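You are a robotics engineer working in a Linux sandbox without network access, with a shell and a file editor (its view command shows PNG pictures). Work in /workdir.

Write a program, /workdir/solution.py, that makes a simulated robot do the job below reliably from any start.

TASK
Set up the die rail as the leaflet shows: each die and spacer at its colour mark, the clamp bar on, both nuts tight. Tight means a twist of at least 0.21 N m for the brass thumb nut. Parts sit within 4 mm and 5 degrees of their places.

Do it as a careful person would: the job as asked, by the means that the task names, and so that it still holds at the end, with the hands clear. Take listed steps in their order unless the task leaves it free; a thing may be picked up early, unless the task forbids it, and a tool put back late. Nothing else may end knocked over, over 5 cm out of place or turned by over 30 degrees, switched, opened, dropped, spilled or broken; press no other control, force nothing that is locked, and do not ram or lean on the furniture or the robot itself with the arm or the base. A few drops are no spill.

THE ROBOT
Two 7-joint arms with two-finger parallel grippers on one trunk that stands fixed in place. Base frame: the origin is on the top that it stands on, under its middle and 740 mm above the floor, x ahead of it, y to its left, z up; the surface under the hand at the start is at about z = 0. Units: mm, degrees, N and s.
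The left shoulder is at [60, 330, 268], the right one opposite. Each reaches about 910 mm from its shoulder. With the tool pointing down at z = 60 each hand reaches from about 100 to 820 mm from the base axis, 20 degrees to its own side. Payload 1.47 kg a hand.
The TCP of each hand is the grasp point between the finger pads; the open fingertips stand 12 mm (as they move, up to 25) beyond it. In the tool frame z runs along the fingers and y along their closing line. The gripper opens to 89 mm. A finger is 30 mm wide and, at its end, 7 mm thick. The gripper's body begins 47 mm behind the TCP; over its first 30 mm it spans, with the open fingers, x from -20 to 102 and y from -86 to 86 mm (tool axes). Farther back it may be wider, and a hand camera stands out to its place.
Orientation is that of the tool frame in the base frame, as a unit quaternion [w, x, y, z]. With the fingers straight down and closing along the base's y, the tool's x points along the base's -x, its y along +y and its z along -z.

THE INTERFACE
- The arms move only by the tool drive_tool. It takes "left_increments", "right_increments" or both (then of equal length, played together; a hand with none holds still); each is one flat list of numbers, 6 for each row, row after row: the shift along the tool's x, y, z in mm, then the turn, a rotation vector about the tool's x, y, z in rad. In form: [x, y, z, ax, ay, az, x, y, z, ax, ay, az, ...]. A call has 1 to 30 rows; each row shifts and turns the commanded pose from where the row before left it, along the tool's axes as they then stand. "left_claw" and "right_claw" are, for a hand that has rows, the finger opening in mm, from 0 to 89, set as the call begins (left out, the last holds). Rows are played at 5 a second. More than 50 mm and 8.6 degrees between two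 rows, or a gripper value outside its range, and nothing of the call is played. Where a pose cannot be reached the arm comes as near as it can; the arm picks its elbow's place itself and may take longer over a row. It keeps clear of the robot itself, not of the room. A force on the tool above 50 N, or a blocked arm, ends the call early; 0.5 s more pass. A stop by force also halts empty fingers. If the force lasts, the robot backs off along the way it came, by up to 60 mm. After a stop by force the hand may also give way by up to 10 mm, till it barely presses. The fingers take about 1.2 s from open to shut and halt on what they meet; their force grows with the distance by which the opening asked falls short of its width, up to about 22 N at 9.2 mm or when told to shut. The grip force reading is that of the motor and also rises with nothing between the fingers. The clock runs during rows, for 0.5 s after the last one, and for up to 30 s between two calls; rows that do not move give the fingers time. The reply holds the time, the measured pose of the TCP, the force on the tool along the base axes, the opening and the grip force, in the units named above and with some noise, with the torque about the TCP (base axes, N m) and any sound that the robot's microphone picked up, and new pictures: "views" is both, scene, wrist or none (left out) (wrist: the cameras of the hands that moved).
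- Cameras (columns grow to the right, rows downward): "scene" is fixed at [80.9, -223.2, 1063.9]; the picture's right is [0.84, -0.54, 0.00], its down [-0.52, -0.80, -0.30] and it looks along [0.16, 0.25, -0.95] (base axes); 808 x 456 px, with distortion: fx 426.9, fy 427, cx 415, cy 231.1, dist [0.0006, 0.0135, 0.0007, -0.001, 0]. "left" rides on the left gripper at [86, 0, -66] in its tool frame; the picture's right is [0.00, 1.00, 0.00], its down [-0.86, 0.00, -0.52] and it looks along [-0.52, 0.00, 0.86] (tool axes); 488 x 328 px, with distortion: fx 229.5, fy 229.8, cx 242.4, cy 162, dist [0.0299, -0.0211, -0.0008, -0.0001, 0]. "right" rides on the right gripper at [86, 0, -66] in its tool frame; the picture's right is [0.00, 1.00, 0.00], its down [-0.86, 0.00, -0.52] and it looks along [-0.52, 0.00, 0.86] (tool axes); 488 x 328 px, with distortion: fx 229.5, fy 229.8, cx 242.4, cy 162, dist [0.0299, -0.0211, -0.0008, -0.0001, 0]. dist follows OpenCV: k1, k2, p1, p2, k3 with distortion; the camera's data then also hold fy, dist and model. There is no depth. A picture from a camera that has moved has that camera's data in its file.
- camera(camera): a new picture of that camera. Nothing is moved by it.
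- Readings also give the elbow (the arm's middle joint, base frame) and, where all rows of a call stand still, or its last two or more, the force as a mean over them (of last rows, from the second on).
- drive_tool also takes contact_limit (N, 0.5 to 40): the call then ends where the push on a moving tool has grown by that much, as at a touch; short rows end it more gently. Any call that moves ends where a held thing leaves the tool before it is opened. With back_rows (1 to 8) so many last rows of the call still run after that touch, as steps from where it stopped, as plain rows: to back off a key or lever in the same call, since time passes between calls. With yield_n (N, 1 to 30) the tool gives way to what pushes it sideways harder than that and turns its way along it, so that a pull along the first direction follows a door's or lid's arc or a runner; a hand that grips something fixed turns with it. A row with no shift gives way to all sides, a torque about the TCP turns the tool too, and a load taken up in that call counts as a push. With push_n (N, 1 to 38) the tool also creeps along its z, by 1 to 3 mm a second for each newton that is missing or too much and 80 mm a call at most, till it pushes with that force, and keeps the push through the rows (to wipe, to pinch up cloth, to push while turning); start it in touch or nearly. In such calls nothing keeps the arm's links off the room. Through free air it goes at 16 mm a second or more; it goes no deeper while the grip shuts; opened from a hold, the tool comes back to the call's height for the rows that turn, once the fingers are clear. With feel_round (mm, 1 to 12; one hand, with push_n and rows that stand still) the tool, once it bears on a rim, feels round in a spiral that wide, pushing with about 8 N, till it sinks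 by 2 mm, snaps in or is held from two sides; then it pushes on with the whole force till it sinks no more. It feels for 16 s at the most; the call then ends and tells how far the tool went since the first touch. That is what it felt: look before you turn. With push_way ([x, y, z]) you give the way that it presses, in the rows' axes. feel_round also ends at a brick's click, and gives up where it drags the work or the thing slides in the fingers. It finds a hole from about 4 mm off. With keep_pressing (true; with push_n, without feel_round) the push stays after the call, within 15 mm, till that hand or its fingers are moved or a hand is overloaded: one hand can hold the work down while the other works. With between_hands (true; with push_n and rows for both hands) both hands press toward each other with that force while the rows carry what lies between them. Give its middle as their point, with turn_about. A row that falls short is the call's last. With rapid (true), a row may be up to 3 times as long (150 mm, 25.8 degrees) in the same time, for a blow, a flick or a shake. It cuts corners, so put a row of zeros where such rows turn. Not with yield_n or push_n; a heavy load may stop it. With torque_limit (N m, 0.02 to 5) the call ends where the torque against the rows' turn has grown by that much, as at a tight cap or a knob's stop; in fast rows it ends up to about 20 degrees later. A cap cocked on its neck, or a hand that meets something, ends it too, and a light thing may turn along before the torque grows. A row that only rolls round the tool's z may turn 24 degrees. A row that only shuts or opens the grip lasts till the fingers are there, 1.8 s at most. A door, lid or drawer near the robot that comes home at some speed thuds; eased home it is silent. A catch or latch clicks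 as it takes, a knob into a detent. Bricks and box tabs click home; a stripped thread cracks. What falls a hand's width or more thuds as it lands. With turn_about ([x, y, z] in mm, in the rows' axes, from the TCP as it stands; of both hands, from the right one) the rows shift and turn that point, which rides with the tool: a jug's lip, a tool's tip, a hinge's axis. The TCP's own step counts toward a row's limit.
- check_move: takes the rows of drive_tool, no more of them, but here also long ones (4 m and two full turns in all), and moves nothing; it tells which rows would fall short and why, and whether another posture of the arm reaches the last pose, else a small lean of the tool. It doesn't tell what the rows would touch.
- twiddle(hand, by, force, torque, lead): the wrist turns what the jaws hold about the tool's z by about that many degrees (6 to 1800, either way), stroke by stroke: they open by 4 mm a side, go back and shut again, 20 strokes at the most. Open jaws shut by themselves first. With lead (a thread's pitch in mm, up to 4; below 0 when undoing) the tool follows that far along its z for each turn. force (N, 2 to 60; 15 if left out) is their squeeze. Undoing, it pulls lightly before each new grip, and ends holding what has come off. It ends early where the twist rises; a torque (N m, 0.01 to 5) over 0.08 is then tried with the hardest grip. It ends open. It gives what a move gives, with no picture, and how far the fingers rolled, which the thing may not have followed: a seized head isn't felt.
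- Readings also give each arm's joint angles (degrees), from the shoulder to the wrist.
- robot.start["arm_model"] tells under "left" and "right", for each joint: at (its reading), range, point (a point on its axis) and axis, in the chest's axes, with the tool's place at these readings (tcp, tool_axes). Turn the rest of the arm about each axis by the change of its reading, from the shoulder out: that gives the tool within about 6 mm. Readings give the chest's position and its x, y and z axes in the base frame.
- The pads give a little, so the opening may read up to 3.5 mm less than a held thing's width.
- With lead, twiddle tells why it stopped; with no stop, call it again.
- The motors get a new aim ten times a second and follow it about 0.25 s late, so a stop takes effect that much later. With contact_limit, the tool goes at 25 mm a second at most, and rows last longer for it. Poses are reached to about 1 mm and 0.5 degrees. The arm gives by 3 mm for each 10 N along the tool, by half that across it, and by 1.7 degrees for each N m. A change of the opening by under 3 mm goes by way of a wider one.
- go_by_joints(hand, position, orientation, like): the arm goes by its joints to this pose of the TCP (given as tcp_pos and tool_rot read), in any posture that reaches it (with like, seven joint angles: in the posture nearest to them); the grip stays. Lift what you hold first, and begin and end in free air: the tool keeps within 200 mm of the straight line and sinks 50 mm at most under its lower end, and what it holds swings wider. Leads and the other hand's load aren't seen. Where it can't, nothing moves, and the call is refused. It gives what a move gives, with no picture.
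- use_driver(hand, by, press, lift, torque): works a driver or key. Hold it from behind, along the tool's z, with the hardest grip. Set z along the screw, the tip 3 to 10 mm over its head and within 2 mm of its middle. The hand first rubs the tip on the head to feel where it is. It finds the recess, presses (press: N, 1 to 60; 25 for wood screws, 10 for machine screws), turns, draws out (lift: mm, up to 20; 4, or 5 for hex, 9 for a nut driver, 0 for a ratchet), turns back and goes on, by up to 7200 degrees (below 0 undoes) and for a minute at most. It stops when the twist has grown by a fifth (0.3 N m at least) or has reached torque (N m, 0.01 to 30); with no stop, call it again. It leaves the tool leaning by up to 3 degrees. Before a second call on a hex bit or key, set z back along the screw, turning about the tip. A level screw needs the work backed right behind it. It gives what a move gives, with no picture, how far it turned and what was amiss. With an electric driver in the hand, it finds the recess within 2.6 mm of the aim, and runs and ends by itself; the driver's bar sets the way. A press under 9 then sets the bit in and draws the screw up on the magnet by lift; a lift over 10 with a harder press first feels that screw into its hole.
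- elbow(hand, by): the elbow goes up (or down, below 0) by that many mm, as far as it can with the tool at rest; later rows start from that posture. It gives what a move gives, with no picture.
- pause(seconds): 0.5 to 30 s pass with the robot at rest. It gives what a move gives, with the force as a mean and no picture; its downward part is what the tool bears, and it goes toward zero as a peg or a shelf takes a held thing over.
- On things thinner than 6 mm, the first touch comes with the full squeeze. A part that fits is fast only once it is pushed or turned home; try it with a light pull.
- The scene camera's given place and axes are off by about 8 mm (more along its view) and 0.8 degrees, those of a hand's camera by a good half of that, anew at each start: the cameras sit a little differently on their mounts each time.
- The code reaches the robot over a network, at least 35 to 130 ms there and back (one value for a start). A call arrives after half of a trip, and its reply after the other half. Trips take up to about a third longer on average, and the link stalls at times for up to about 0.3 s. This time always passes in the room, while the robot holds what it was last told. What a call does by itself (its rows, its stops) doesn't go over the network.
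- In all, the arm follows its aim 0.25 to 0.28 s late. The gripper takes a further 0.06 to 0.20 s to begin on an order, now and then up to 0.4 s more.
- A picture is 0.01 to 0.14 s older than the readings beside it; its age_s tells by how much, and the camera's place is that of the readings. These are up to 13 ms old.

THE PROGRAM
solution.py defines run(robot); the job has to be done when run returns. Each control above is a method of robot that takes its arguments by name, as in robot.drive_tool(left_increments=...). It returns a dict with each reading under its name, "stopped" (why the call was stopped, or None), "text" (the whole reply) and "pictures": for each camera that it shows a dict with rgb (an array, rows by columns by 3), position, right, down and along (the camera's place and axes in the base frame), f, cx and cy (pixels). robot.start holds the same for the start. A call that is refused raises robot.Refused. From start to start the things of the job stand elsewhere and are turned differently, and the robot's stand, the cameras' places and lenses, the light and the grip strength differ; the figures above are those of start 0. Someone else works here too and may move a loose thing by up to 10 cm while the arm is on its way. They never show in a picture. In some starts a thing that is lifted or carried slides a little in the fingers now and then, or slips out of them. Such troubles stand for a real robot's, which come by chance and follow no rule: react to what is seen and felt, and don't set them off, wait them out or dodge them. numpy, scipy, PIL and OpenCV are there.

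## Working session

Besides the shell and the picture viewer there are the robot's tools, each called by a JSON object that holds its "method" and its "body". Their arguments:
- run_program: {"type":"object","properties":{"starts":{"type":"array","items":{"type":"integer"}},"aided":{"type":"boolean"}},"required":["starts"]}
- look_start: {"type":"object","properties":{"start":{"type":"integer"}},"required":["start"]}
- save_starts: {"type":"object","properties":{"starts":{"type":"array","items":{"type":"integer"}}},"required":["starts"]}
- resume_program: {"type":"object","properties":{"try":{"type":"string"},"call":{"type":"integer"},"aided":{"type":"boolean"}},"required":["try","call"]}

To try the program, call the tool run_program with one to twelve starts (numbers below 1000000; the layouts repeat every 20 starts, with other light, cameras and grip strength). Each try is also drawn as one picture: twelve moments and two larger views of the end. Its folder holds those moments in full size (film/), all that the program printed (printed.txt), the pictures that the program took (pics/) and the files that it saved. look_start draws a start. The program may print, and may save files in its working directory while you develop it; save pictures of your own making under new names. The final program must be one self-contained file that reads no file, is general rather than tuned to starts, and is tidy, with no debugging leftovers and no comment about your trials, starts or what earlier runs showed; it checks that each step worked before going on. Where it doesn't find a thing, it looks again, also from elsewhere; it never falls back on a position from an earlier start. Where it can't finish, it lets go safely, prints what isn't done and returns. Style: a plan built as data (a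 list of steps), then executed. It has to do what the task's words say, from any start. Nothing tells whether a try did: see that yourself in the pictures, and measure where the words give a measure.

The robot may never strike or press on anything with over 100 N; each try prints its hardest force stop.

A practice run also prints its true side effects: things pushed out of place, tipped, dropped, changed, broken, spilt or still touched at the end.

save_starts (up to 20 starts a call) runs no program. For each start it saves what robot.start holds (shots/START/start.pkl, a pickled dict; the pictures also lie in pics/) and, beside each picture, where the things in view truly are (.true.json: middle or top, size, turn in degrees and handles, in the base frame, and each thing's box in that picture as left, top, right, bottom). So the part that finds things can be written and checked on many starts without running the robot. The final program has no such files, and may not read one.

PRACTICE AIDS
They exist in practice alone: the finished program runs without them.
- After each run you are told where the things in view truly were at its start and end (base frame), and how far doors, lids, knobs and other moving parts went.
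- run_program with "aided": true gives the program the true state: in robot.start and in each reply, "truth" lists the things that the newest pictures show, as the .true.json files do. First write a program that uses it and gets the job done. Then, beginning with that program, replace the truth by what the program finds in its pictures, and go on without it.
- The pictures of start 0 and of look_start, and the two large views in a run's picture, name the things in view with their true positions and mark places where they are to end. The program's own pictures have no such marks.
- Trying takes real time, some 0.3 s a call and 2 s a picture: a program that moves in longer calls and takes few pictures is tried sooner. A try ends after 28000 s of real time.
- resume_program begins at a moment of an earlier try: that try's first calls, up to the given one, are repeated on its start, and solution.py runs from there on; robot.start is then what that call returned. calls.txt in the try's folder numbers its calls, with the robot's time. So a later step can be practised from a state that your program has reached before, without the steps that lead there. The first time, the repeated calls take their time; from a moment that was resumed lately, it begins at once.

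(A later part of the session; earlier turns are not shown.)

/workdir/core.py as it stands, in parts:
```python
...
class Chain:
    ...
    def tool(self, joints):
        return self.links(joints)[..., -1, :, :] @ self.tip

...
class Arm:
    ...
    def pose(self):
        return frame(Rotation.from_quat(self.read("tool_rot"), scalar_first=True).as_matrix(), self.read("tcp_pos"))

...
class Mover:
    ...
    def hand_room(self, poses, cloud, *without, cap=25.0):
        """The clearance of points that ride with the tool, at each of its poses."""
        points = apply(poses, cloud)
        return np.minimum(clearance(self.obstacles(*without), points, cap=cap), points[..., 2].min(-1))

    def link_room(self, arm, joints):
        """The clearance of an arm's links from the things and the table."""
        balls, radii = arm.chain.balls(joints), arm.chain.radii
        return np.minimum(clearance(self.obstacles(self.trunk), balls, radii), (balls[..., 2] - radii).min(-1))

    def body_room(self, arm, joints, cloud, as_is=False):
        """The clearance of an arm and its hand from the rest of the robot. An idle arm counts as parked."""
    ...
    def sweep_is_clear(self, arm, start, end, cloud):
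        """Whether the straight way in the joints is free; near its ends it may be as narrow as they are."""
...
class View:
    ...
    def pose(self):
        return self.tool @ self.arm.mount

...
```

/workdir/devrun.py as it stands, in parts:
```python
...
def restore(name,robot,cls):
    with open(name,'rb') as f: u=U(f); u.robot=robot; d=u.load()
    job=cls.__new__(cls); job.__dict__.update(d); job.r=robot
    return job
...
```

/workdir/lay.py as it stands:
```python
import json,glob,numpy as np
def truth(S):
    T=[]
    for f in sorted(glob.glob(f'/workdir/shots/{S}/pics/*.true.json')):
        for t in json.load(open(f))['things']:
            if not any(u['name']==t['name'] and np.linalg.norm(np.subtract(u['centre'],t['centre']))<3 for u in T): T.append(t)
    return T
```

{"method": "run_program", "body": {"starts": [14,19,5,6,7,16], "aided": true}}

```text
start 14: the program ran to its end; ended at 610 s after 365 calls; force stops 0; side effects: dr yellow is still touched; picture: runs/033_start14/film.png
truly, at the start (base frame, mm): green-marked die middle [229.0, 425.0, 26.0], turned 149.0 degrees; gap spacer middle [295.0, 282.0, 19.0], turned 23.0 degrees; purple-marked die middle [355.0, 406.0, 24.0], turned -106.0 degrees; white-marked die middle [357.0, 465.0, 26.0], turned 19.0 degrees; yellow-marked die middle [47.0, -218.0, 26.0], turned -154.0 degrees; blue-marked die middle [428.0, -339.0, 26.0], turned 141.0 degrees; gap spacer middle [361.0, -198.0, 20.0], turned -123.0 degrees; red-marked die middle [576.0, -271.0, 26.0], turned 69.0 degrees; clamp bar middle [363.0, 44.0, 36.0], turned -88.0 degrees; brass thumb nut middle [433.0, 38.0, 17.0], turned 61.0 degrees; brass thumb nut middle [427.0, -89.0, 11.0], turned -36.0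 degrees; die block middle [335.0, 344.0, 10.0], turned -90.0 degrees; leaflet middle [579.0, 40.0, 133.0], turned -90.0 degrees; bar rest middle [392.0, 45.0, 8.0], turned -88.0 degrees; die block middle [335.0, -265.0, 10.0], turned -90.0 degrees
truly, at the end (base frame, mm): purple-marked die middle [355.0, 406.0, 24.0], turned -106.0 degrees; yellow-marked die middle [48.0, -220.0, 118.0], turned -155.0 degrees; blue-marked die middle [275.0, 162.0, 40.0], turned -90.0 degrees; clamp bar middle [363.0, 44.0, 36.0], turned -88.0 degrees; brass thumb nut middle [433.0, 38.0, 17.0], turned 61.0 degrees; brass thumb nut middle [427.0, -89.0, 11.0], turned -36.0 degrees; die block middle [335.0, -265.0, 10.0], turned -90.0 degrees; bar rest middle [392.0, 45.0, 8.0], turned -88.0 degrees
7 seat (6,) trouble: no clear way for the left arm
7 seat (6,) trouble: no clear way for the left arm
7 seat (6,) trouble: no clear way for the left arm
7 seat (6,) trouble: no clear way for the left arm
7 seat (6,) trouble: no clear way for the left arm
7 seat (6,) trouble: no clear way for the left arm
7 seat (6,) trouble: no clear way for the left arm
7 seat (6,) trouble: no clear way for the left arm
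GAVE UP

start 19: the program ran to its end; ended at 1371 s after 806 calls; force stops 0; side effects: none; picture: runs/033_start19/film.png
truly, at the start (base frame, mm): green-marked die middle [80.0, 203.0, 26.0], turned -157.0 degrees; gap spacer middle [220.0, 275.0, 15.0], turned 87.0 degrees; purple-marked die middle [380.0, 277.0, 24.0], turned -140.0 degrees; white-marked die middle [382.0, 460.0, 26.0], turned -3.0 degrees; yellow-marked die middle [144.0, -137.0, 26.0], turned -80.0 degrees; blue-marked die middle [294.0, -198.0, 24.0], turned -161.0 degrees; gap spacer middle [343.0, -359.0, 20.0], turned -14.0 degrees; red-marked die middle [454.0, -370.0, 26.0], turned -112.0 degrees; clamp bar middle [360.0, 40.0, 36.0], turned -90.0 degrees; brass thumb nut middle [435.0, 54.0, 17.0], turned 58.0 degrees; brass thumb nut middle [413.0, -71.0, 11.0], turned 34.0 degrees; leaflet middle [586.0, 15.0, 133.0], turned -90.0 degrees; die block middle [335.0, -266.0, 10.0], turned -90.0 degrees; bar rest middle [389.0, 40.0, 8.0], turned -90.0 degrees; die block middle [335.0, 345.0, 10.0], turned -90.0 degrees
truly, at the end (base frame, mm): green-marked die middle [275.0, 9.0, 40.0], turned -90.0 degrees; gap spacer middle [275.0, -24.0, 34.0], turned -90.0 degrees; purple-marked die middle [275.0, -91.0, 40.0], turned -90.0 degrees; white-marked die middle [275.0, 119.0, 40.0], turned 90.0 degrees; yellow-marked die middle [275.0, -54.0, 40.0], turned 90.0 degrees; blue-marked die middle [275.0, 161.0, 40.0], turned -90.0 degrees; gap spacer middle [275.0, 91.0, 34.0], turned 90.0 degrees; red-marked die middle [275.0, 51.0, 40.0], turned -90.0 degrees; clamp bar middle [249.0, 41.0, 54.0], turned -90.0 degrees; brass thumb nut middle [249.0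, 227.0, 50.0], turned 63.0 degrees; brass thumb nut middle [249.0, -147.0, 50.0], turned -1.0 degrees; die block middle [335.0, 345.0, 10.0], turned -90.0 degrees
5 seat (4,) trouble: the green die slipped out of the fingers
6 seat (5,) trouble: no longer in its place: spacer
done 1686

start 5: the program ran to its end; ended at 1423 s after 662 calls; force stops 0; side effects: none; picture: runs/033_start5/film.png
truly, at the start (base frame, mm): green-marked die middle [175.0, 247.0, 26.0], turned 83.0 degrees; gap spacer middle [279.0, 381.0, 20.0], turned 117.0 degrees; purple-marked die middle [395.0, 346.0, 24.0], turned -18.0 degrees; white-marked die middle [586.0, 308.0, 26.0], turned 50.0 degrees; yellow-marked die middle [136.0, -213.0, 26.0], turned -103.0 degrees; blue-marked die middle [342.0, -342.0, 36.0], turned -90.0 degrees; gap spacer middle [413.0, -408.0, 19.0], turned -160.0 degrees; red-marked die middle [563.0, -276.0, 26.0], turned -71.0 degrees; clamp bar middle [426.0, -38.0, 36.0], turned -91.0 degrees; brass thumb nut middle [494.0, 87.0, 11.0], turned 16.0 degrees; brass thumb nut middle [477.0, -118.0, 11.0], turned -94.0 degrees; die block middle [379.0, 283.0, 10.0], turned -91.0 degrees; die block middle [379.0, -342.0, 10.0], turned -90.0 degrees; leaflet middle [629.0, -3.0, 133.0], turned -90.0 degrees; bar rest middle [455.0, -38.0, 8.0], turned -91.0 degrees
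truly, at the end (base frame, mm): green-marked die middle [325.0, -41.0, 40.0], turned 90.0 degrees; gap spacer middle [325.0, 41.0, 34.0], turned 90.0 degrees; purple-marked die middle [325.0, -141.0, 40.0], turned -90.0 degrees; white-marked die middle [325.0, 69.0, 40.0], turned 90.0 degrees; yellow-marked die middle [325.0, -104.0, 40.0], turned 90.0 degrees; blue-marked die middle [325.0, 111.0, 40.0], turned -90.0 degrees; gap spacer middle [325.0, -74.0, 34.0], turned -90.0 degrees; red-marked die middle [325.0, 1.0, 40.0], turned -90.0 degrees; clamp bar middle [300.0, -10.0, 54.0], turned -90.0 degrees; brass thumb nut middle [299.0, 177.0, 50.0], turned -10.0 degrees; brass thumb nut middle [299.0, -197.0, 50.0], turned -126.0 degrees; die block middle [379.0, -342.0, 10.0], turned -90.0 degrees
2 seat (1,) trouble: the white die slipped out of the fingers
7 seat (6,) trouble: the yellow die slipped out of the fingers
done 1741

start 6: the program ran to its end; ended at 1232 s after 791 calls; force stops 0; side effects: none; picture: runs/033_start6/film.png
truly, at the start (base frame, mm): green-marked die middle [178.0, 235.0, 26.0], turned -58.0 degrees; gap spacer middle [272.0, 280.0, 20.0], turned -28.0 degrees; purple-marked die middle [335.0, 279.0, 26.0], turned 83.0 degrees; white-marked die middle [423.0, 248.0, 26.0], turned -15.0 degrees; yellow-marked die middle [82.0, -199.0, 26.0], turned 106.0 degrees; blue-marked die middle [288.0, -355.0, 26.0], turned 167.0 degrees; gap spacer middle [413.0, -346.0, 20.0], turned -70.0 degrees; red-marked die middle [459.0, -247.0, 36.0], turned -87.0 degrees; clamp bar middle [356.0, 30.0, 36.0], turned -88.0 degrees; brass thumb nut middle [406.0, -21.0, 17.0], turned 125.0 degrees; brass thumb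 nut middle [425.0, -75.0, 11.0], turned -161.0 degrees; die block middle [347.0, -254.0, 10.0], turned -87.0 degrees; leaflet middle [580.0, 32.0, 133.0], turned -88.0 degrees; bar rest middle [385.0, 31.0, 8.0], turned -88.0 degrees; die block middle [335.0, 345.0, 10.0], turned -90.0 degrees
truly, at the end (base frame, mm): green-marked die middle [275.0, 9.0, 40.0], turned -90.0 degrees; gap spacer middle [275.0, 91.0, 34.0], turned 90.0 degrees; purple-marked die middle [275.0, -90.0, 40.0], turned 90.0 degrees; white-marked die middle [275.0, 119.0, 40.0], turned -90.0 degrees; yellow-marked die middle [275.0, -54.0, 40.0], turned -90.0 degrees; blue-marked die middle [275.0, 162.0, 40.0], turned -90.0 degrees; gap spacer middle [275.0, -24.0, 34.0], turned 90.0 degrees; red-marked die middle [275.0, 51.0, 40.0], turned -90.0 degrees; clamp bar middle [249.0, 39.0, 54.0], turned -90.0 degrees; brass thumb nut middle [249.0, 227.0, 50.0], turned 108.0 degrees; brass thumb nut middle [249.0, -147.0, 50.0], turned 136.0 degrees; die block middle [335.0, 345.0, 10.0], turned -90.0 degrees
done 1632

start 7: the program ran to its end; ended at 1395 s after 608 calls; force stops 0; side effects: none; picture: runs/033_start7/film.png
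truly, at the start (base frame, mm): green-marked die middle [211.0, 179.0, 26.0], turned -54.0 degrees; gap spacer middle [262.0, 239.0, 15.0], turned -96.0 degrees; purple-marked die middle [331.0, 344.0, 36.0], turned -94.0 degrees; white-marked die middle [451.0, 260.0, 26.0], turned -112.0 degrees; yellow-marked die middle [100.0, -177.0, 26.0], turned -40.0 degrees; blue-marked die middle [300.0, -270.0, 20.0], turned 25.0 degrees; gap spacer middle [464.0, -347.0, 30.0], turned -85.0 degrees; red-marked die middle [416.0, -252.0, 26.0], turned -147.0 degrees; clamp bar middle [419.0, -2.0, 36.0], turned -93.0 degrees; brass thumb nut middle [491.0, 107.0, 11.0], turned -143.0 degrees; brass thumb nut middle [465.0, 45.0, 17.0], turned 64.0 degrees; leaflet middle [629.0, -10.0, 133.0], turned -90.0 degrees; bar rest middle [448.0, -3.0, 8.0], turned -93.0 degrees; die block middle [426.0, -350.0, 10.0], turned -85.0 degrees; die block middle [294.0, 347.0, 10.0], turned -94.0 degrees
truly, at the end (base frame, mm): green-marked die middle [325.0, -41.0, 40.0], turned -90.0 degrees; gap spacer middle [325.0, -74.0, 34.0], turned -90.0 degrees; purple-marked die middle [325.0, -141.0, 40.0], turned -90.0 degrees; white-marked die middle [325.0, 69.0, 40.0], turned -90.0 degrees; yellow-marked die middle [325.0, -105.0, 40.0], turned -90.0 degrees; blue-marked die middle [325.0, 111.0, 40.0], turned -90.0 degrees; gap spacer middle [325.0, 41.0, 34.0], turned -90.0 degrees; red-marked die middle [325.0, 1.0, 40.0], turned -90.0 degrees; clamp bar middle [299.0, -9.0, 54.0], turned -90.0 degrees; brass thumb nut middle [299.0, 177.0, 50.0], turned -160.0 degrees; brass thumb nut middle [299.0, -197.0, 50.0], turned -7.0 degrees; die block middle [426.0, -350.0, 10.0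], turned -85.0 degrees; die block middle [294.0, 347.0, 10.0], turned -95.0 degrees
6 seat (5,) trouble: the spacer slipped out of the fingers
7 seat (6,) trouble: no clear way for the left arm
done 1660

start 16: the program ran to its end; ended at 1243 s after 560 calls; force stops 0; side effects: none; picture: runs/033_start16/film.png
truly, at the start (base frame, mm): green-marked die middle [169.0, 295.0, 26.0], turned -46.0 degrees; gap spacer middle [384.0, 507.0, 20.0], turned -126.0 degrees; purple-marked die middle [509.0, 468.0, 26.0], turned -98.0 degrees; white-marked die middle [575.0, 383.0, 26.0], turned -118.0 degrees; yellow-marked die middle [213.0, -43.0, 26.0], turned 164.0 degrees; blue-marked die middle [293.0, -298.0, 36.0], turned -73.0 degrees; gap spacer middle [385.0, -171.0, 20.0], turned -93.0 degrees; red-marked die middle [467.0, -185.0, 24.0], turned -176.0 degrees; clamp bar middle [409.0, 124.0, 36.0], turned -96.0 degrees; brass thumb nut middle [498.0, 220.0, 11.0], turned 44.0 degrees; brass thumb nut middle [509.0, 157.0, 12.0], turned 95.0 degrees; die block middle [385.0, 395.0, 10.0], turned -90.0 degrees; leaflet middle [635.0, 72.0, 133.0], turned -89.0 degrees; bar rest middle [437.0, 121.0, 8.0], turned -96.0 degrees; die block middle [329.0, -286.0, 10.0], turned -73.0 degrees
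truly, at the end (base frame, mm): green-marked die middle [325.0, 59.0, 40.0], turned -90.0 degrees; gap spacer middle [325.0, 26.0, 34.0], turned 90.0 degrees; purple-marked die middle [325.0, -41.0, 40.0], turned 90.0 degrees; white-marked die middle [325.0, 169.0, 40.0], turned -90.0 degrees; yellow-marked die middle [325.0, -4.0, 40.0], turned 90.0 degrees; blue-marked die middle [325.0, 211.0, 40.0], turned -90.0 degrees; gap spacer middle [325.0, 141.0, 34.0], turned -90.0 degrees; red-marked die middle [325.0, 101.0, 40.0], turned 90.0 degrees; clamp bar middle [300.0, 90.0, 54.0], turned -90.0 degrees; brass thumb nut middle [299.0, 277.0, 50.0], turned 51.0 degrees; brass thumb nut middle [299.0, -97.0, 50.0], turned 66.0 degrees; die block middle [385.0, 395.0, 10.0], turned -90.0 degrees
done 1517
```

```bash
cd /workdir; for s in 14 7; do echo == $s; grep -nE "TROUBLE|REFUSED|SLID|GONE|DRIFT|\[\]" runs/033_start$s/log.txt | cut -c1-260; done; sed -n '/STEP seat (6/,$p' runs/033_start14/log.txt | cut -c1-240 | head -60; ls runs/033_start14
```

```text
== 14
289:TROUBLE no clear way for the left arm ['seat', 'fetch', 'put_on_table', 'carry', 'hover', 'travel', 'detour']
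290:TROUBLE no clear way for the left arm ['recover', 'free_hands', 'put_on_table', 'carry', 'hover', 'travel', 'detour']
291:TROUBLE no clear way for the left arm ['recover', 'free_hands', 'put_on_table', 'carry', 'hover', 'travel', 'detour']
292:TROUBLE no clear way for the left arm ['recover', 'free_hands', 'put_on_table', 'carry', 'hover', 'travel', 'detour']
293:TROUBLE no clear way for the left arm ['recover', 'free_hands', 'put_on_table', 'carry', 'hover', 'travel', 'detour']
294:TROUBLE no clear way for the left arm ['recover', 'free_hands', 'put_on_table', 'carry', 'hover', 'travel', 'detour']
295:TROUBLE no clear way for the left arm ['recover', 'free_hands', 'put_on_table', 'carry', 'hover', 'travel', 'detour']
296:TROUBLE no clear way for the left arm ['recover', 'free_hands', 'put_on_table', 'carry', 'hover', 'travel', 'detour']
== 7
251:SLID rot [ 0. -1. -0.] shift [-0.13 -0.    3.  ] red die at [324.8  -3.7 114.7] yaw 90.0 lean 1.0 | err [-0.2  0.3  0.7] dyaw -0.0 tilt 0
256:SLID rot [-0. -0. -0.] shift [0.47 0.   2.71] red die at [324.3  -3.3  41.1] yaw 90.0 lean 0.3 | err [-0.7  0.7  1.1] dyaw -0.0 tilt 0
335:SLID rot [ 0. -0.  0.] shift [ 0.03 -0.    7.3 ] spacer at [ 439.2 -519.6  104.3] yaw -90.3 lean 0.2 | err [ 0.2 -0.6  0.3] dyaw -0.3 tilt 2
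337:TROUBLE the spacer slipped out of the fingers ['seat', 'fetch', 'carry', 'hover', 'travel', 'swing', 'call']
396:TROUBLE no clear way for the left arm ['seat', 'fetch', 'carry', 'hover', 'travel', 'detour']
430:SLID rot [ 0. -2.  0.] shift [ 4.24 -0.   -3.97] yellow die at [ 325.3 -111.9  121.1] yaw -90.0 lean 2.1 | err [ 0.3 -3.9  6.1] dyaw 0.0 tilt 0
435:SLID rot [0. 2. 0.] shift [-1.01  0.    3.77] yellow die at [ 325.4 -106.9   43.7] yaw -90.0 lean 1.9 | err [ 0.4 -2.9  2.7] dyaw 0.0 tilt 2
462:SLID rot [ 0.  0. -0.] shift [-0.02  0.   -3.3 ] purple die at [ 324.9 -141.5  121.3] yaw 90.0 lean 0.3 | err [-0.1  0.5  3.3] dyaw 0.0 tilt 0
467:SLID rot [ 0.  0. -0.] shift [ 0.  -0.   2.4] purple die at [ 324.9 -141.3   41.5] yaw 90.0 lean 0.3 | err [-0.1 -0.3  1.5] dyaw 0.0 tilt 0
488:SLID rot [ 0.   -0.    0.47] shift [0. 0. 0.] clamp bar at [418.4  -2.6 113.1] yaw -93.2 lean 0.3 | err [-0.6  0.4  0.1] dyaw -0.2 tilt 0
491:SLID rot [ 0.   -0.    0.27] shift [-0. -0.  0.] clamp bar at [299.8  -9.7 113.5] yaw -90.2 lean 0.2 | err [-0.2  0.3 -0.5] dyaw -0.2 tilt 0
STEP seat (6,) 7
  302 t549 [0.4+1.4] go_by r position=[433.8, -183.7, 256.2] -> [434.3, -184.5, 256.2] F[0.2, -0.8, -0.6] w88.7 g0.2 0.0  
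  303 t551 [0.0+1.9] go_by r position=[350.0, -630.0, 320.0] -> [350.0, -631.2, 320.1] F[-0.4, 0.2, -0.4] w88.7 g0.1 1.0  
TAKE yellow die at [  47.3 -218.7   25.7] yaw 25.8 lean 0.0 | err [ 0.3 -0.7 -0.3] dyaw -0.2 tilt 0 left c11.1 w30 open[46 46] lean 29>30 g[-0.  -9.2 15.1] goal [420. 550.   0.]
  335 t580 [1.5+3.4] go_by l position=[442.7, 167.2, 259.4] -> [443.3, 168.2, 259.5] F[0.1, -0.7, 0.7] w89.0 g0.1 4.0  
  336 t582 [0.0+1.9] go_by l position=[274.1, -8.3, 127.4] -> [274.0, -7.7, 127.7] F[-0.3, -0.9, 0.0] w89.0 g0.0 0.0  
  337 t585 [0.0+2.4] go_by l position=[36.2, -195.6, 110.2] -> [36.8, -195.1, 109.9] F[0.8, 0.2, 0.3] w89.0 g0.1 4.0  
  338 t588 [0.0+2.1] drive l left=[17.5, -0.0, 30.3, -0.0, 0.0, -0.0] contact_limit=6 left_claw=46.0 -> [36.4, -195.5, 74.9] F[-0.8, 0.3, 0.0] w46.1 g0.1   
  339 t588 [0.0+1.7] drive l left=[0.0, 0.0, 0.0, 0.0, 0.0, 0.0] views=wrist -> [36.4, -195.4, 75.0] F[0.5, 1.2, 0.3] w46.1 g0.0   
weak yellow die at [  47.3 -218.7   25.7] yaw 25.8 lean 0.0 | err [ 0.3 -0.7 -0.3] dyaw -0.2 tilt 0 area 0.63 vote 0.26
  340 t592 [0.7+2.6] drive l left=[-0.1, 0.2, 44.7, 0.1, -0.0, 0.2] contact_limit=6 -> [45.5, -215.8, 35.9] F[-0.2, -0.3, 0.0] w46.1 g0.0   
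  341 t594 [0.0+2.3] drive l left=[0.0, 0.0, 0.0, 0.0, 0.0, 0.0] left_claw=0.0 -> [45.6, -215.7, 35.9] F[1.1, -0.8, -0.7] w30.1 g27.8   
  342 t596 [0.0+2.9] drive l left=[-7.5, 0.0, -13.0, -0.0, -0.0, 0.0] contact_limit=18 -> [46.1, -216.4, 51.5] F[-0.2, 0.3, -2.5] w30.1 g27.3   
  343 t598 [0.1+3.2] drive l left=[-38.2, 0.0, -66.2, -0.0, -0.0, 0.0] -> [46.5, -217.3, 128.2] F[0.1, 0.0, -3.3] w30.1 g28.2   
  344 t599 [0.0+1.9] drive l left=[0.0, 0.0, 0.0, 0.0, 0.0, 0.0] views=wrist -> [46.5, -217.4, 128.1] F[0.1, 0.2, -2.9] w30.1 g27.9   
held yellow die at [  48.  -220.4  118.2] yaw 25.5 lean 0.1 | err [-0.  -0.4  0.2] dyaw 0.5 tilt 0
TROUBLE no clear way for the left arm ['seat', 'fetch', 'put_on_table', 'carry', 'hover', 'travel', 'detour']
TROUBLE no clear way for the left arm ['recover', 'free_hands', 'put_on_table', 'carry', 'hover', 'travel', 'detour']
TROUBLE no clear way for the left arm ['recover', 'free_hands', 'put_on_table', 'carry', 'hover', 'travel', 'detour']
TROUBLE no clear way for the left arm ['recover', 'free_hands', 'put_on_table', 'carry', 'hover', 'travel', 'detour']
TROUBLE no clear way for the left arm ['recover', 'free_hands', 'put_on_table', 'carry', 'hover', 'travel', 'detour']
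TROUBLE no clear way for the left arm ['recover', 'free_hands', 'put_on_table', 'carry', 'hover', 'travel', 'detour']
TROUBLE no clear way for the left arm ['recover', 'free_hands', 'put_on_table', 'carry', 'hover', 'travel', 'detour']
TROUBLE no clear way for the left arm ['recover', 'free_hands', 'put_on_table', 'carry', 'hover', 'travel', 'detour']
GAVE UP
calls.txt
ck1_80.pkl
ck2_102.pkl
ck3_136.pkl
ck4_181.pkl
ck5_209.pkl
ck6_255.pkl
ck7_301.pkl
fail7_344.pkl
fail7_347.pkl
fail7_350.pkl
fail7_353.pkl
fail7_356.pkl
fail7_359.pkl
fail7_362.pkl
fail7_365.pkl
film
film.png
hand_124_x.pkl
hand_126_x.pkl
hand_169_x.pkl
hand_171_x.pkl
hand_196_x.pkl
hand_199_x.pkl
hand_243_x.pkl
hand_245_x.pkl
hand_289_x.pkl
hand_291_x.pkl
hand_344_x.pkl
hand_90_x.pkl
hand_92_x.pkl
log.txt
meas_102.pkl
meas_136.pkl
meas_181.pkl
meas_209.pkl
meas_255.pkl
meas_301.pkl
pics
printed.txt
rec.pkl
solution.py
```

```bash
cd /workdir && cat fake.py | head -60; cat > t31.py <<'E'
import sys; from devrun import *
class R:
    Refused=Exception; truth=[]
    def p(s,*a): print(*a)
f=sys.argv[1]
job=restore(f,R(),Job)
arm=job.arms[0]
print(arm.joints, arm.pose[:3,3], job.arms[1].joints, job.arms[1].rest_joints)
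cloud=arm.cloud()
for j in arm.trail[-5:]:
    print('trail',j,arm.chain.tool(j)[:3,3],job.hand_room(arm.chain.tool(j)[None],cloud),job.link_room(arm,j[None]),job.body_room(arm,j[None],cloud,True), job.sweep_is_clear(arm,arm.joints,j,cloud))
def prof(a,b):
    path=np.linspace(a,b,3+int(abs(b-a).max()/3)); tools=arm.chain.tool(path)
    print(' hand',job.hand_room(tools,cloud)); print(' link',job.link_room(arm,path)); print(' body',job.body_room(arm,path,cloud,True)); print(' z',tools[:,2,3])
prof(arm.joints,arm.trail[-1])
prof(arm.trail[-1],arm.trail[-2])
E
export OMP_NUM_THREADS=1; python3 t31.py runs/033_start14/fail7_344.pkl; python3 t31.py runs/033_start7/fail7_*.pkl;  sed -n '375,440p' runs/033_start7/log.txt | cut -c1-230
```

```text
"""Development only: a kinematic stand-in for the robot, to test planning without the simulator."""
import pickle,numpy as np
from core import *
import lay
class Fake:
    class Refused(Exception): pass
    def __init__(s,S):
        s.start=pickle.load(open(f'/workdir/shots/{S}/start.pkl','rb')); s.start['truth']=lay.truth(S); s.r=dict(s.start)
        s.ch={h:Chain(s.start['arm_model'][h],shift(s.start['chest position'])) for h in('left','right')}
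    def put(s,h,q):
        T=s.ch[h].tool(q); s.r=dict(s.r); s.r[h+'_joint angles']=list(q); s.r[h+'_tcp_pos']=T[:3,3].round(1).tolist(); s.r[h+'_tool_rot']=Rotation.from_matrix(T[:3,:3]).as_quat(scalar_first=True)
        C=T@MOUNT; s.r['pictures']={h:dict(s.start['pictures'][h],position=C[:3,3],right=C[:3,0],down=C[:3,1],along=C[:3,2])}
        return s.r
    def go_by_joints(s,hand,position,orientation,like): return s.put(hand,np.array(like))
    def drive_tool(s,**kw):
        h='left' if 'left_increments' in kw else 'right'; q=np.array(s.r[h+'_joint angles']); T=s.ch[h].tool(q)
        for row in np.reshape(kw[h+'_increments'],(-1,6)): T=T@frame(spin(np.degrees(row[3:])),row[:3])
        if h+'_claw' in kw: s.r[h+'_grip_width']=kw[h+'_claw']
        return s.put(h,s.ch[h].solve(T[None],q)[0][0])
[  85.    11.4    6.9  129.1  -50.2   19.  -108.1] [  46.5 -217.4  128.1] [-47.  -11.7   0.8 114.2   0.2  77.8   3.7] [-45.97 -12.06  -0.   114.58   0.    77.48   4.04]
trail [ 56.4   4.5   4.9 127.6  -8.4  61.3 -23.6] [274.07  -8.31 127.39] [24.55] [25.] [25.] False
trail [ 24.3  -4.2   1.6 115.1  -5.3  78.1 -15.2] [442.68 167.2  259.41] [25.] [25.] [25.] False
trail [-47.1 -11.9   1.  114.4   0.4  77.7   3.8] [350.56 629.36 319.84] [25.] [25.] [25.] False
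trail [ 20.5  -4.1   5.1 115.   -5.   78.2 -15.3] [443.09 168.24 259.17] [25.] [25.] [25.] False
trail [ 56.6   4.4   4.8 127.7  -8.5  61.3 -23.4] [273.55  -8.1  127.55] [24.7] [25.] [25.] False
 hand [25.   25.   25.   25.   25.   25.   25.   25.   25.   25.   25.   25.   25.   25.   25.   25.   25.   25.   25.   25.   25.   25.   25.   25.   25.   25.   25.   25.   25.   24.89 24.7 ]
 link [25. 25. 25. 25. 25. 25. 25. 25. 25. 25. 25. 25. 25. 25. 25. 25. 25. 25. 25. 25. 25. 25. 25. 25. 25. 25. 25. 25. 25. 25. 25.]
 body [ 7.85 13.06  7.59  6.29  6.46  2.69  3.4   4.07  3.74  8.16 16.65 24.3  25.   25.   25.   25.   25.   25.   25.   25.   25.   25.   25.   25.   25.   25.   25.   25.   25.   25.   25.  ]
 z [127.74 127.63 127.49 127.31 127.09 126.85 126.58 126.28 125.97 125.65 125.32 124.99 124.66 124.35 124.05 123.77 123.53 123.32 123.16 123.05 123.   123.02 123.11 123.29 123.56 123.93 124.4  125.
 125.71 126.56 127.55]
 hand [24.7 25.  25.  25.  25.  25.  25.  25.  25.  25.  25.  25.  25.  25.  25. ]
 link [25. 25. 25. 25. 25. 25. 25. 25. 25. 25. 25. 25. 25. 25. 25.]
 body [25. 25. 25. 25. 25. 25. 25. 25. 25. 25. 25. 25. 25. 25. 25.]
 z [127.55 136.56 145.65 154.82 164.06 173.37 182.74 192.16 201.63 211.15 220.7  230.29 239.9  249.52 259.17]
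[  82.1    7.5    7.1  126.3  -20.    38.2 -116.3] [  97.2 -174.4  140.7] [-46.4 -11.9   0.6 114.4   0.1  77.6   4. ] [-45.97 -12.09   0.   114.65  -0.    77.44   4.03]
trail [-46.8 -12.    0.8 114.7   0.3  77.3   3.8] [351.06 629.54 319.15] [25.] [25.] [25.] False
trail [  4.1  -6.7   6.3 140.1   1.1  46.5  77.3] [449.92 257.93 139.3 ] [25.] [25.] [25.] False
trail [ 42.6  -9.3   2.1 145.6   0.4  43.5 134.5] [326.06  67.08 125.13] [7.71] [25.] [25.] False
trail [-45.6 -12.2  -0.3 114.8   0.   77.3   4.2] [350.29 629.43 319.87] [25.] [25.] [25.] False
trail [ 28.  -14.    0.9 124.3  -9.4  61.3 -94.6] [459.78 143.05 288.32] [25.] [25.] [25.] False
 hand [25. 25. 25. 25. 25. 25. 25. 25. 25. 25. 25. 25. 25. 25. 25. 25. 25. 25. 25. 25. 25.]
 link [25. 25. 25. 25. 25. 25. 25. 25. 25. 25. 25. 25. 25. 25. 25. 25. 25. 25. 25. 25. 25.]
 body [ 5.49  1.15 -5.3   1.51 16.75 25.   25.   25.   25.   25.   25.   25.   25.   25.   25.   25.   25.   25.   25.   25.   25.  ]
 z [140.87 148.8  156.69 164.55 172.36 180.13 187.84 195.49 203.09 210.62 218.08 225.47 232.78 240.02 247.18 254.25 261.24 268.14 274.96 281.68 288.32]
 hand [25. 25. 25. 25. 25. 25. 25. 25. 25. 25. 25. 25. 25. 25. 25. 25. 25. 25. 25. 25. 25. 25. 25. 25. 25. 25. 25. 25. 25. 25. 25. 25. 25. 25. 25.]
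 link [25. 25. 25. 25. 25. 25. 25. 25. 25. 25. 25. 25. 25. 25. 25. 25. 25. 25. 25. 25. 25. 25. 25. 25. 25. 25. 25. 25. 25. 25. 25. 25. 25. 25. 25.]
 body [25. 25. 25. 25. 25. 25. 25. 25. 25. 25. 25. 25. 25. 25. 25. 25. 25. 25. 25. 25. 25. 25. 25. 25. 25. 25. 25. 25. 25. 25. 25. 25. 25. 25. 25.]
 z [288.32 289.12 289.94 290.76 291.58 292.41 293.25 294.1  294.95 295.81 296.67 297.55 298.43 299.32 300.21 301.11 302.03 302.94 303.87 304.81 305.75 306.7  307.66 308.63 309.61 310.59 311.59 312.59
 313.6  314.62 315.65 316.69 317.74 318.8  319.87]
  408 t748 [0.0+1.5] drive r right=[2.8, -0.0, 0.0, -0.0, -0.0, -0.0] contact_limit=10 -> [324.9, -74.8, 61.7] F[-0.4, 0.7, -0.8] w23.9 g20.7   
  409 t750 [0.0+2.0] drive r right=[-0.0, 0.0, 8.0, -0.0, -0.0, -0.0] contact_limit=3 -> [325.3, -74.7, 60.7] F[0.8, -0.2, 1.1] w23.9 g21.0  stopped in row 4 (right hand): the force on the tool changed by as much as was asked; the
  410 t752 [0.0+1.4] drive r right=[0.0, 0.0, 0.0, 0.0, 0.0, 0.0] right_claw=35.0 -> [325.4, -74.7, 60.6] F[0.0, 0.0, 0.0] w35.3 g0.1   
  411 t754 [0.0+2.0] drive r right=[-0.4, 0.4, -45.0, -0.0, -0.0, -0.0] contact_limit=8 -> [325.2, -74.0, 105.5] F[0.7, -0.3, 0.2] w35.3 g0.0   
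  412 t756 [0.0+1.1] drive r right=[0.0, -0.0, -15.0, -0.0, -0.0, -0.0] right_claw=89.0 -> [325.2, -73.0, 120.0] F[0.2, 0.7, -0.3] w88.4 g0.0   
  413 t757 [0.0+1.5] drive r right=[0.0, 0.0, 0.0, 0.0, 0.0, 0.0] views=wrist -> [325.2, -73.0, 120.0] F[0.6, 0.5, -0.4] w88.4 g0.1   
MEASURE was 63.4 now 63.4 spacer at [324.8 -73.7  34. ] yaw -90.0 lean 0.0 | err [-0.2  0.3  0. ] dyaw -0.0 tilt 0
SEATED [-1.98  0.    0.  ] spacer at [324.8 -73.7  34. ] yaw -90.0 lean 0.0 | err [-0.2  0.3  0. ] dyaw -0.0 tilt 0
STEP seat (6,) 7
  414 t760 [0.3+2.6] go_by r position=[350.0, -630.0, 320.0] -> [351.0, -629.4, 320.0] F[0.0, 0.8, -0.3] w88.4 g0.0 1.0  
TAKE yellow die at [  99.8 -176.6   26.4] yaw -39.9 lean 0.0 | err [-0.2  0.4  0.4] dyaw 0.1 tilt 0 left c9.0 w24 open[40 31] lean 15>15 g[ 2.9  0.  24.7] goal [ 324.77 -107.72   14.  ]
  422 t770 [3.4+3.9] go_by l position=[459.7, 142.2, 288.4] -> [460.0, 142.6, 288.3] F[0.1, 0.0, -0.2] w88.8 g0.1 1.0  
  423 t772 [0.0+1.5] go_by l position=[88.2, -166.8, 107.7] -> [87.6, -166.8, 107.6] F[0.0, -0.4, 0.0] w88.8 g0.1 4.0  
  424 t774 [0.0+1.3] drive l left=[3.9, 0.0, 14.5, 0.0, 0.0, 0.0] contact_limit=6 left_claw=40.0 -> [88.6, -166.8, 92.8] F[-0.1, -0.1, -0.4] w40.0 g0.2   
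  425 t775 [0.0+1.5] drive l left=[0.0, 0.0, 0.0, 0.0, 0.0, 0.0] views=wrist -> [88.6, -166.8, 92.9] F[0.1, -0.4, -0.3] w40.0 g0.0   
  426 t778 [0.7+2.3] drive l left=[-0.0, -0.0, 45.1, 0.0, -0.0, 0.2] contact_limit=6 -> [97.1, -173.5, 48.5] F[0.5, 0.2, -0.8] w40.0 g0.0   
  427 t781 [0.0+2.0] drive l left=[0.0, 0.0, 0.0, 0.0, 0.0, 0.0] left_claw=0.0 -> [97.0, -173.6, 48.6] F[0.5, 0.2, 0.1] w23.9 g20.9   
  428 t783 [0.0+2.3] drive l left=[-3.9, -0.0, -14.5, -0.0, -0.0, -0.0] contact_limit=18 -> [97.8, -173.3, 64.3] F[-0.1, 0.0, -2.9] w23.9 g21.2   
  429 t785 [0.0+2.3] drive l left=[-19.7, -0.0, -73.4, -0.0, -0.0, -0.0] -> [97.2, -174.5, 140.9] F[0.1, 0.9, -3.2] w23.9 g20.8   
  430 t786 [0.0+1.7] drive l left=[0.0, 0.0, 0.0, 0.0, 0.0, 0.0] views=wrist -> [97.2, -174.4, 140.7] F[-0.7, -0.2, -2.5] w23.9 g21.3   
held yellow die at [ 100.4 -177.   118.5] yaw -40.2 lean 0.2 | err [0.4 0.  0.5] dyaw -0.2 tilt 0
TROUBLE no clear way for the left arm ['seat', 'fetch', 'carry', 'hover', 'travel', 'detour']
  437 t790 [0.1+2.1] go_by l position=[142.5, -96.6, 214.2] -> [142.3, -96.2, 214.0] F[0.7, -0.3, -2.8] w23.9 g21.2 1.0  
  438 t791 [0.0+1.4] go_by l position=[157.9, -56.4, 140.1] -> [157.9, -55.9, 140.5] F[-0.9, -0.3, -2.6] w23.9 g21.2 1.0  
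  439 t792 [0.0+2.1] drive l left=[0.0, 0.0, 0.0, 0.0, 0.0, 0.0] views=wrist -> [157.7, -56.0, 140.5] F[0.6, -0.1, -2.4] w23.9 g21.2   
held yellow die at [159.8 -59.6 118.4] yaw -60.1 lean 0.1 | err [-0.2  0.4  0.4] dyaw -0.1 tilt 1
  440 t796 [0.2+6.7] drive l left=[20.4, -0.0, 76.3, 0.0, 0.0, 0.0] contact_limit=5 -> [157.6, -55.4, 60.1] F[-0.3, 0.4, -2.6] w23.9 g20.8   
  441 t800 [0.0+3.8] drive l left=[5.7, -0.0, 21.3, 0.0, 0.0, 0.0] contact_limit=4 -> [158.3, -56.4, 48.9] F[0.5, -1.1, -2.7] w23.9 g21.0  stopped in row 15 (left hand): the force on the tool changed by as much as was asked; the c
DOWN 0.8 in rail [  49.81 -164.38    0.77]
  442 t802 [0.0+1.6] drive l left=[0.0, 0.0, 0.0, 0.0, 0.0, 0.0] left_claw=40.0 -> [158.2, -56.3, 48.8] F[-0.1, -0.6, 1.0] w39.5 g0.0   
  443 t805 [0.0+1.8] drive l left=[-0.1, 0.3, -45.0, 0.0, -0.1, 0.1] contact_limit=8 -> [152.6, -46.2, 92.8] F[0.3, -0.4, 0.7] w39.5 g0.1   
  444 t806 [0.0+0.8] drive l left=[-4.0, -0.0, -14.8, -0.0, -0.0, -0.0] left_claw=89.0 -> [151.5, -45.7, 108.0] F[0.1, -0.3, 0.1] w88.7 g0.1   
  445 t809 [0.1+2.3] go_by l position=[485.6, 378.8, 311.1] -> [485.6, 379.8, 311.4] F[-0.8, -0.3, 0.1] w88.7 g0.0 1.0  
  446 t811 [0.0+1.8] go_by l position=[350.0, 630.0, 320.0] -> [350.4, 629.5, 320.2] F[-0.5, -0.4, 0.2] w88.7 g0.1 0.0  
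  447 t815 [0.1+2.4] go_by r position=[254.8, -64.8, 183.0] -> [254.6, -64.7, 183.3] F[-0.3, -0.5, -0.3] w88.4 g0.1 1.0  
  448 t816 [0.0+0.8] go_by r position=[164.8, -64.8, 123.0] -> [164.5, -64.3, 122.7] F[-0.4, -0.2, -0.7] w88.4 g0.1 1.0  
  449 t817 [0.0+1.5] drive r right=[0.0, 0.0, 0.0, 0.0, 0.0, 0.0] views=wrist -> [164.5, -64.4, 122.6] F[0.3, 1.0, -0.2] w88.4 g0.1   
  450 t820 [0.1+2.5] go_by r position=[160.0, -53.2, 123.0] -> [160.0, -52.8, 122.3] F[-0.4, -0.4, -0.2] w88.4 g0.0 1.0  
  451 t821 [0.0+1.5] drive r right=[0.0, 0.0, 0.0, 0.0, 0.0, 0.0] views=wrist -> [160.0, -52.7, 122.4] F[0.1, 0.0, 0.6] w88.4 g0.0   
IDENT [160. -60.  26.] yellow die -> ['yellow die at [160.2 -60.7  26.1] yaw -60.0 lean 0.0 | err [ 0.2 -0.7  0.1] dyaw -0.0 tilt 0']
  452 t824 [1.6+2.0] go_by r position=[355.6, -148.0, 257.4] -> [355.4, -148.9, 256.6] F[0.7, 0.8, -0.2] w88.4 g0.0 1.0  
  453 t827 [0.0+2.1] go_by r position=[350.0, -630.0, 320.0] -> [350.9, -629.0, 319.7] F[-0.3, 0.9, -1.4] w88.4 g0.0 2.0  
TAKE yellow die at [160.2 -60.7  26.1] yaw -60.0 lean 0.0 | err [ 0.2 -0.7  0.1] dyaw -0.0 tilt 0 left c3.7 w24 open[40 35] lean 0>0 g[-0.  0. 24.] goal [ 324.77 -107.72   14.  ]
  478 t834 [1.8+2.7] go_by l position=[405.9, 87.0, 245.1] -> [406.4, 86.2, 244.6] F[0.8, 0.4, 0.0] w88.7 g0.1 1.0  
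  479 t836 [0.0+1.6] go_by l position=[160.2, -60.7, 109.0] -> [160.4, -60.3, 109.3] F[-1.0, 0.1, 0.2] w88.7 g0.1 7.0  
  480 t838 [0.0+1.3] drive l left=[-0.0, 0.0, 15.0, 0.0, 0.0, 0.0] contact_limit=6 left_claw=40.0 -> [161.0, -60.6, 94.3] F[0.1, 0.3, 0.7] w39.6 g0.0   
  481 t839 [0.0+1.6] drive l left=[0.0, 0.0, 0.0, 0.0, 0.0, 0.0] views=wrist -> [161.0, -60.7, 94.4] F[-0.5, -0.1, -0.4] w39.6 g0.0   
  482 t842 [0.6+2.3] drive l left=[-0.3, 0.1, 44.8, 0.0, -0.0, 0.4] contact_limit=6 -> [161.5, -61.4, 48.7] F[-0.5, 0.5, -0.6] w39.6 g0.1   
  483 t844 [0.0+1.9] drive l left=[0.0, 0.0, 0.0, 0.0, 0.0, 0.0] left_claw=0.0 -> [161.4, -61.4, 48.8] F[-0.4, -0.2, 0.0] w24.0 g20.7   
  484 t846 [0.0+2.3] drive l left=[-0.0, -0.0, -15.0, 0.0, 0.0, -0.0] contact_limit=18 -> [161.3, -60.3, 64.4] F[-0.1, 1.0, -3.1] w24.0 g20.4   
  485 t848 [0.0+2.5] drive l left=[-0.0, -0.0, -76.2, 0.0, 0.0, -0.0] -> [161.2, -60.7, 139.4] F[0.3, -0.1, -2.6] w24.0 g21.1   
  486 t849 [0.0+1.8] drive l left=[0.0, 0.0, 0.0, 0.0, 0.0, 0.0] views=wrist -> [161.2, -60.7, 139.6] F[-0.2, -0.4, -2.8] w24.0 g21.2   
held yellow die at [160.4 -59.2 117.2] yaw -60.7 lean 0.3 | err [-0.6 -0.2  0.2] dyaw 0.3 tilt 0
  487 t851 [0.2+2.1] go_by l position=[324.8, -109.3, 140.4] -> [325.9, -109.0, 139.4] F[-0.2, -0.6, -3.5] w24.0 g20.6 3.0  
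  488 t852 [0.0+1.7] drive l left=[0.0, 0.0, 0.0, 0.0, 0.0, 0.0] views=wrist -> [325.2, -109.3, 139.5] F[-0.3, 1.1, -2.3] w24.0 g21.0   
SLID rot [ 0. -2.  0.] shift [ 4.24 -0.   -3.97] yellow die at [ 325.3 -111.9  121.1] yaw -90.0 lean 2.1 | err [ 0.3 -3.9  6.1] dyaw 0.0 tilt 0
  489 t854 [0.2+2.1] drive l left=[-5.2, -0.0, 24.0, -0.0, 2.0, 0.0] -> [325.5, -104.1, 116.1] F[-0.7, 0.3, -2.7] w24.0 g20.9   
  490 t857 [0.0+4.1] drive l left=[-1.6, 0.0, 45.0, 0.0, 0.0, 0.0] contact_limit=5 -> [326.0, -104.4, 73.6] F[-2.1, -3.0, 0.7] w24.0 g20.1   
  491 t860 [0.0+6.6] drive l left=[-0.8, 0.0, 22.0, 0.0, 0.0, 0.0] contact_limit=12 -> [325.4, -104.5, 65.7] F[-0.5, -2.4, -1.2] w24.0 g20.9  stopped in row 13 (left hand): the force on the tool changed by as much as was asked; th
  492 t861 [0.0+2.5] drive l left=[0.0, 0.0, 0.0, 0.0, 0.0, 0.0] views=wrist -> [325.4, -104.5, 65.8] F[-0.3, -0.7, -2.4] w24.0 g20.7   
SLID rot [0. 2. 0.] shift [-1.01  0.    3.77] yellow die at [ 325.4 -106.9   43.7] yaw -90.0 lean 1.9 | err [ 0.4 -2.9  2.7] dyaw 0.0 tilt 2
DOWN 3.7 in rail [97.44  0.63 17.7 ]
  493 t862 [0.2+3.0] drive l left=[0.1, -0.6, -1.6, 0.0, -0.1, -0.0] -> [325.3, -104.4, 67.3] F[-0.9, -2.4, -3.6] w24.0 g20.6   
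  494 t864 [0.0+3.9] drive l left=[-4.3, -0.0, -0.1, 0.0, -0.0, 0.0] contact_limit=10 -> [325.2, -104.0, 68.9] F[-0.7, -9.2, -2.6] w24.0 g20.7   
  495 t866 [0.0+3.5] drive l left=[-0.3, 0.0, 8.0, 0.0, -0.0, 0.0] contact_limit=3 -> [325.4, -104.4, 67.4] F[-1.0, -0.9, -2.8] w24.0 g21.1  stopped in row 5 (left hand): the force on the tool changed by as much as was asked; the 
  496 t868 [0.0+2.1] drive l left=[0.0, 0.0, 0.0, 0.0, 0.0, 0.0] left_claw=35.0 -> [325.3, -104.4, 67.3] F[0.5, 0.3, -0.2] w34.9 g0.0   
```

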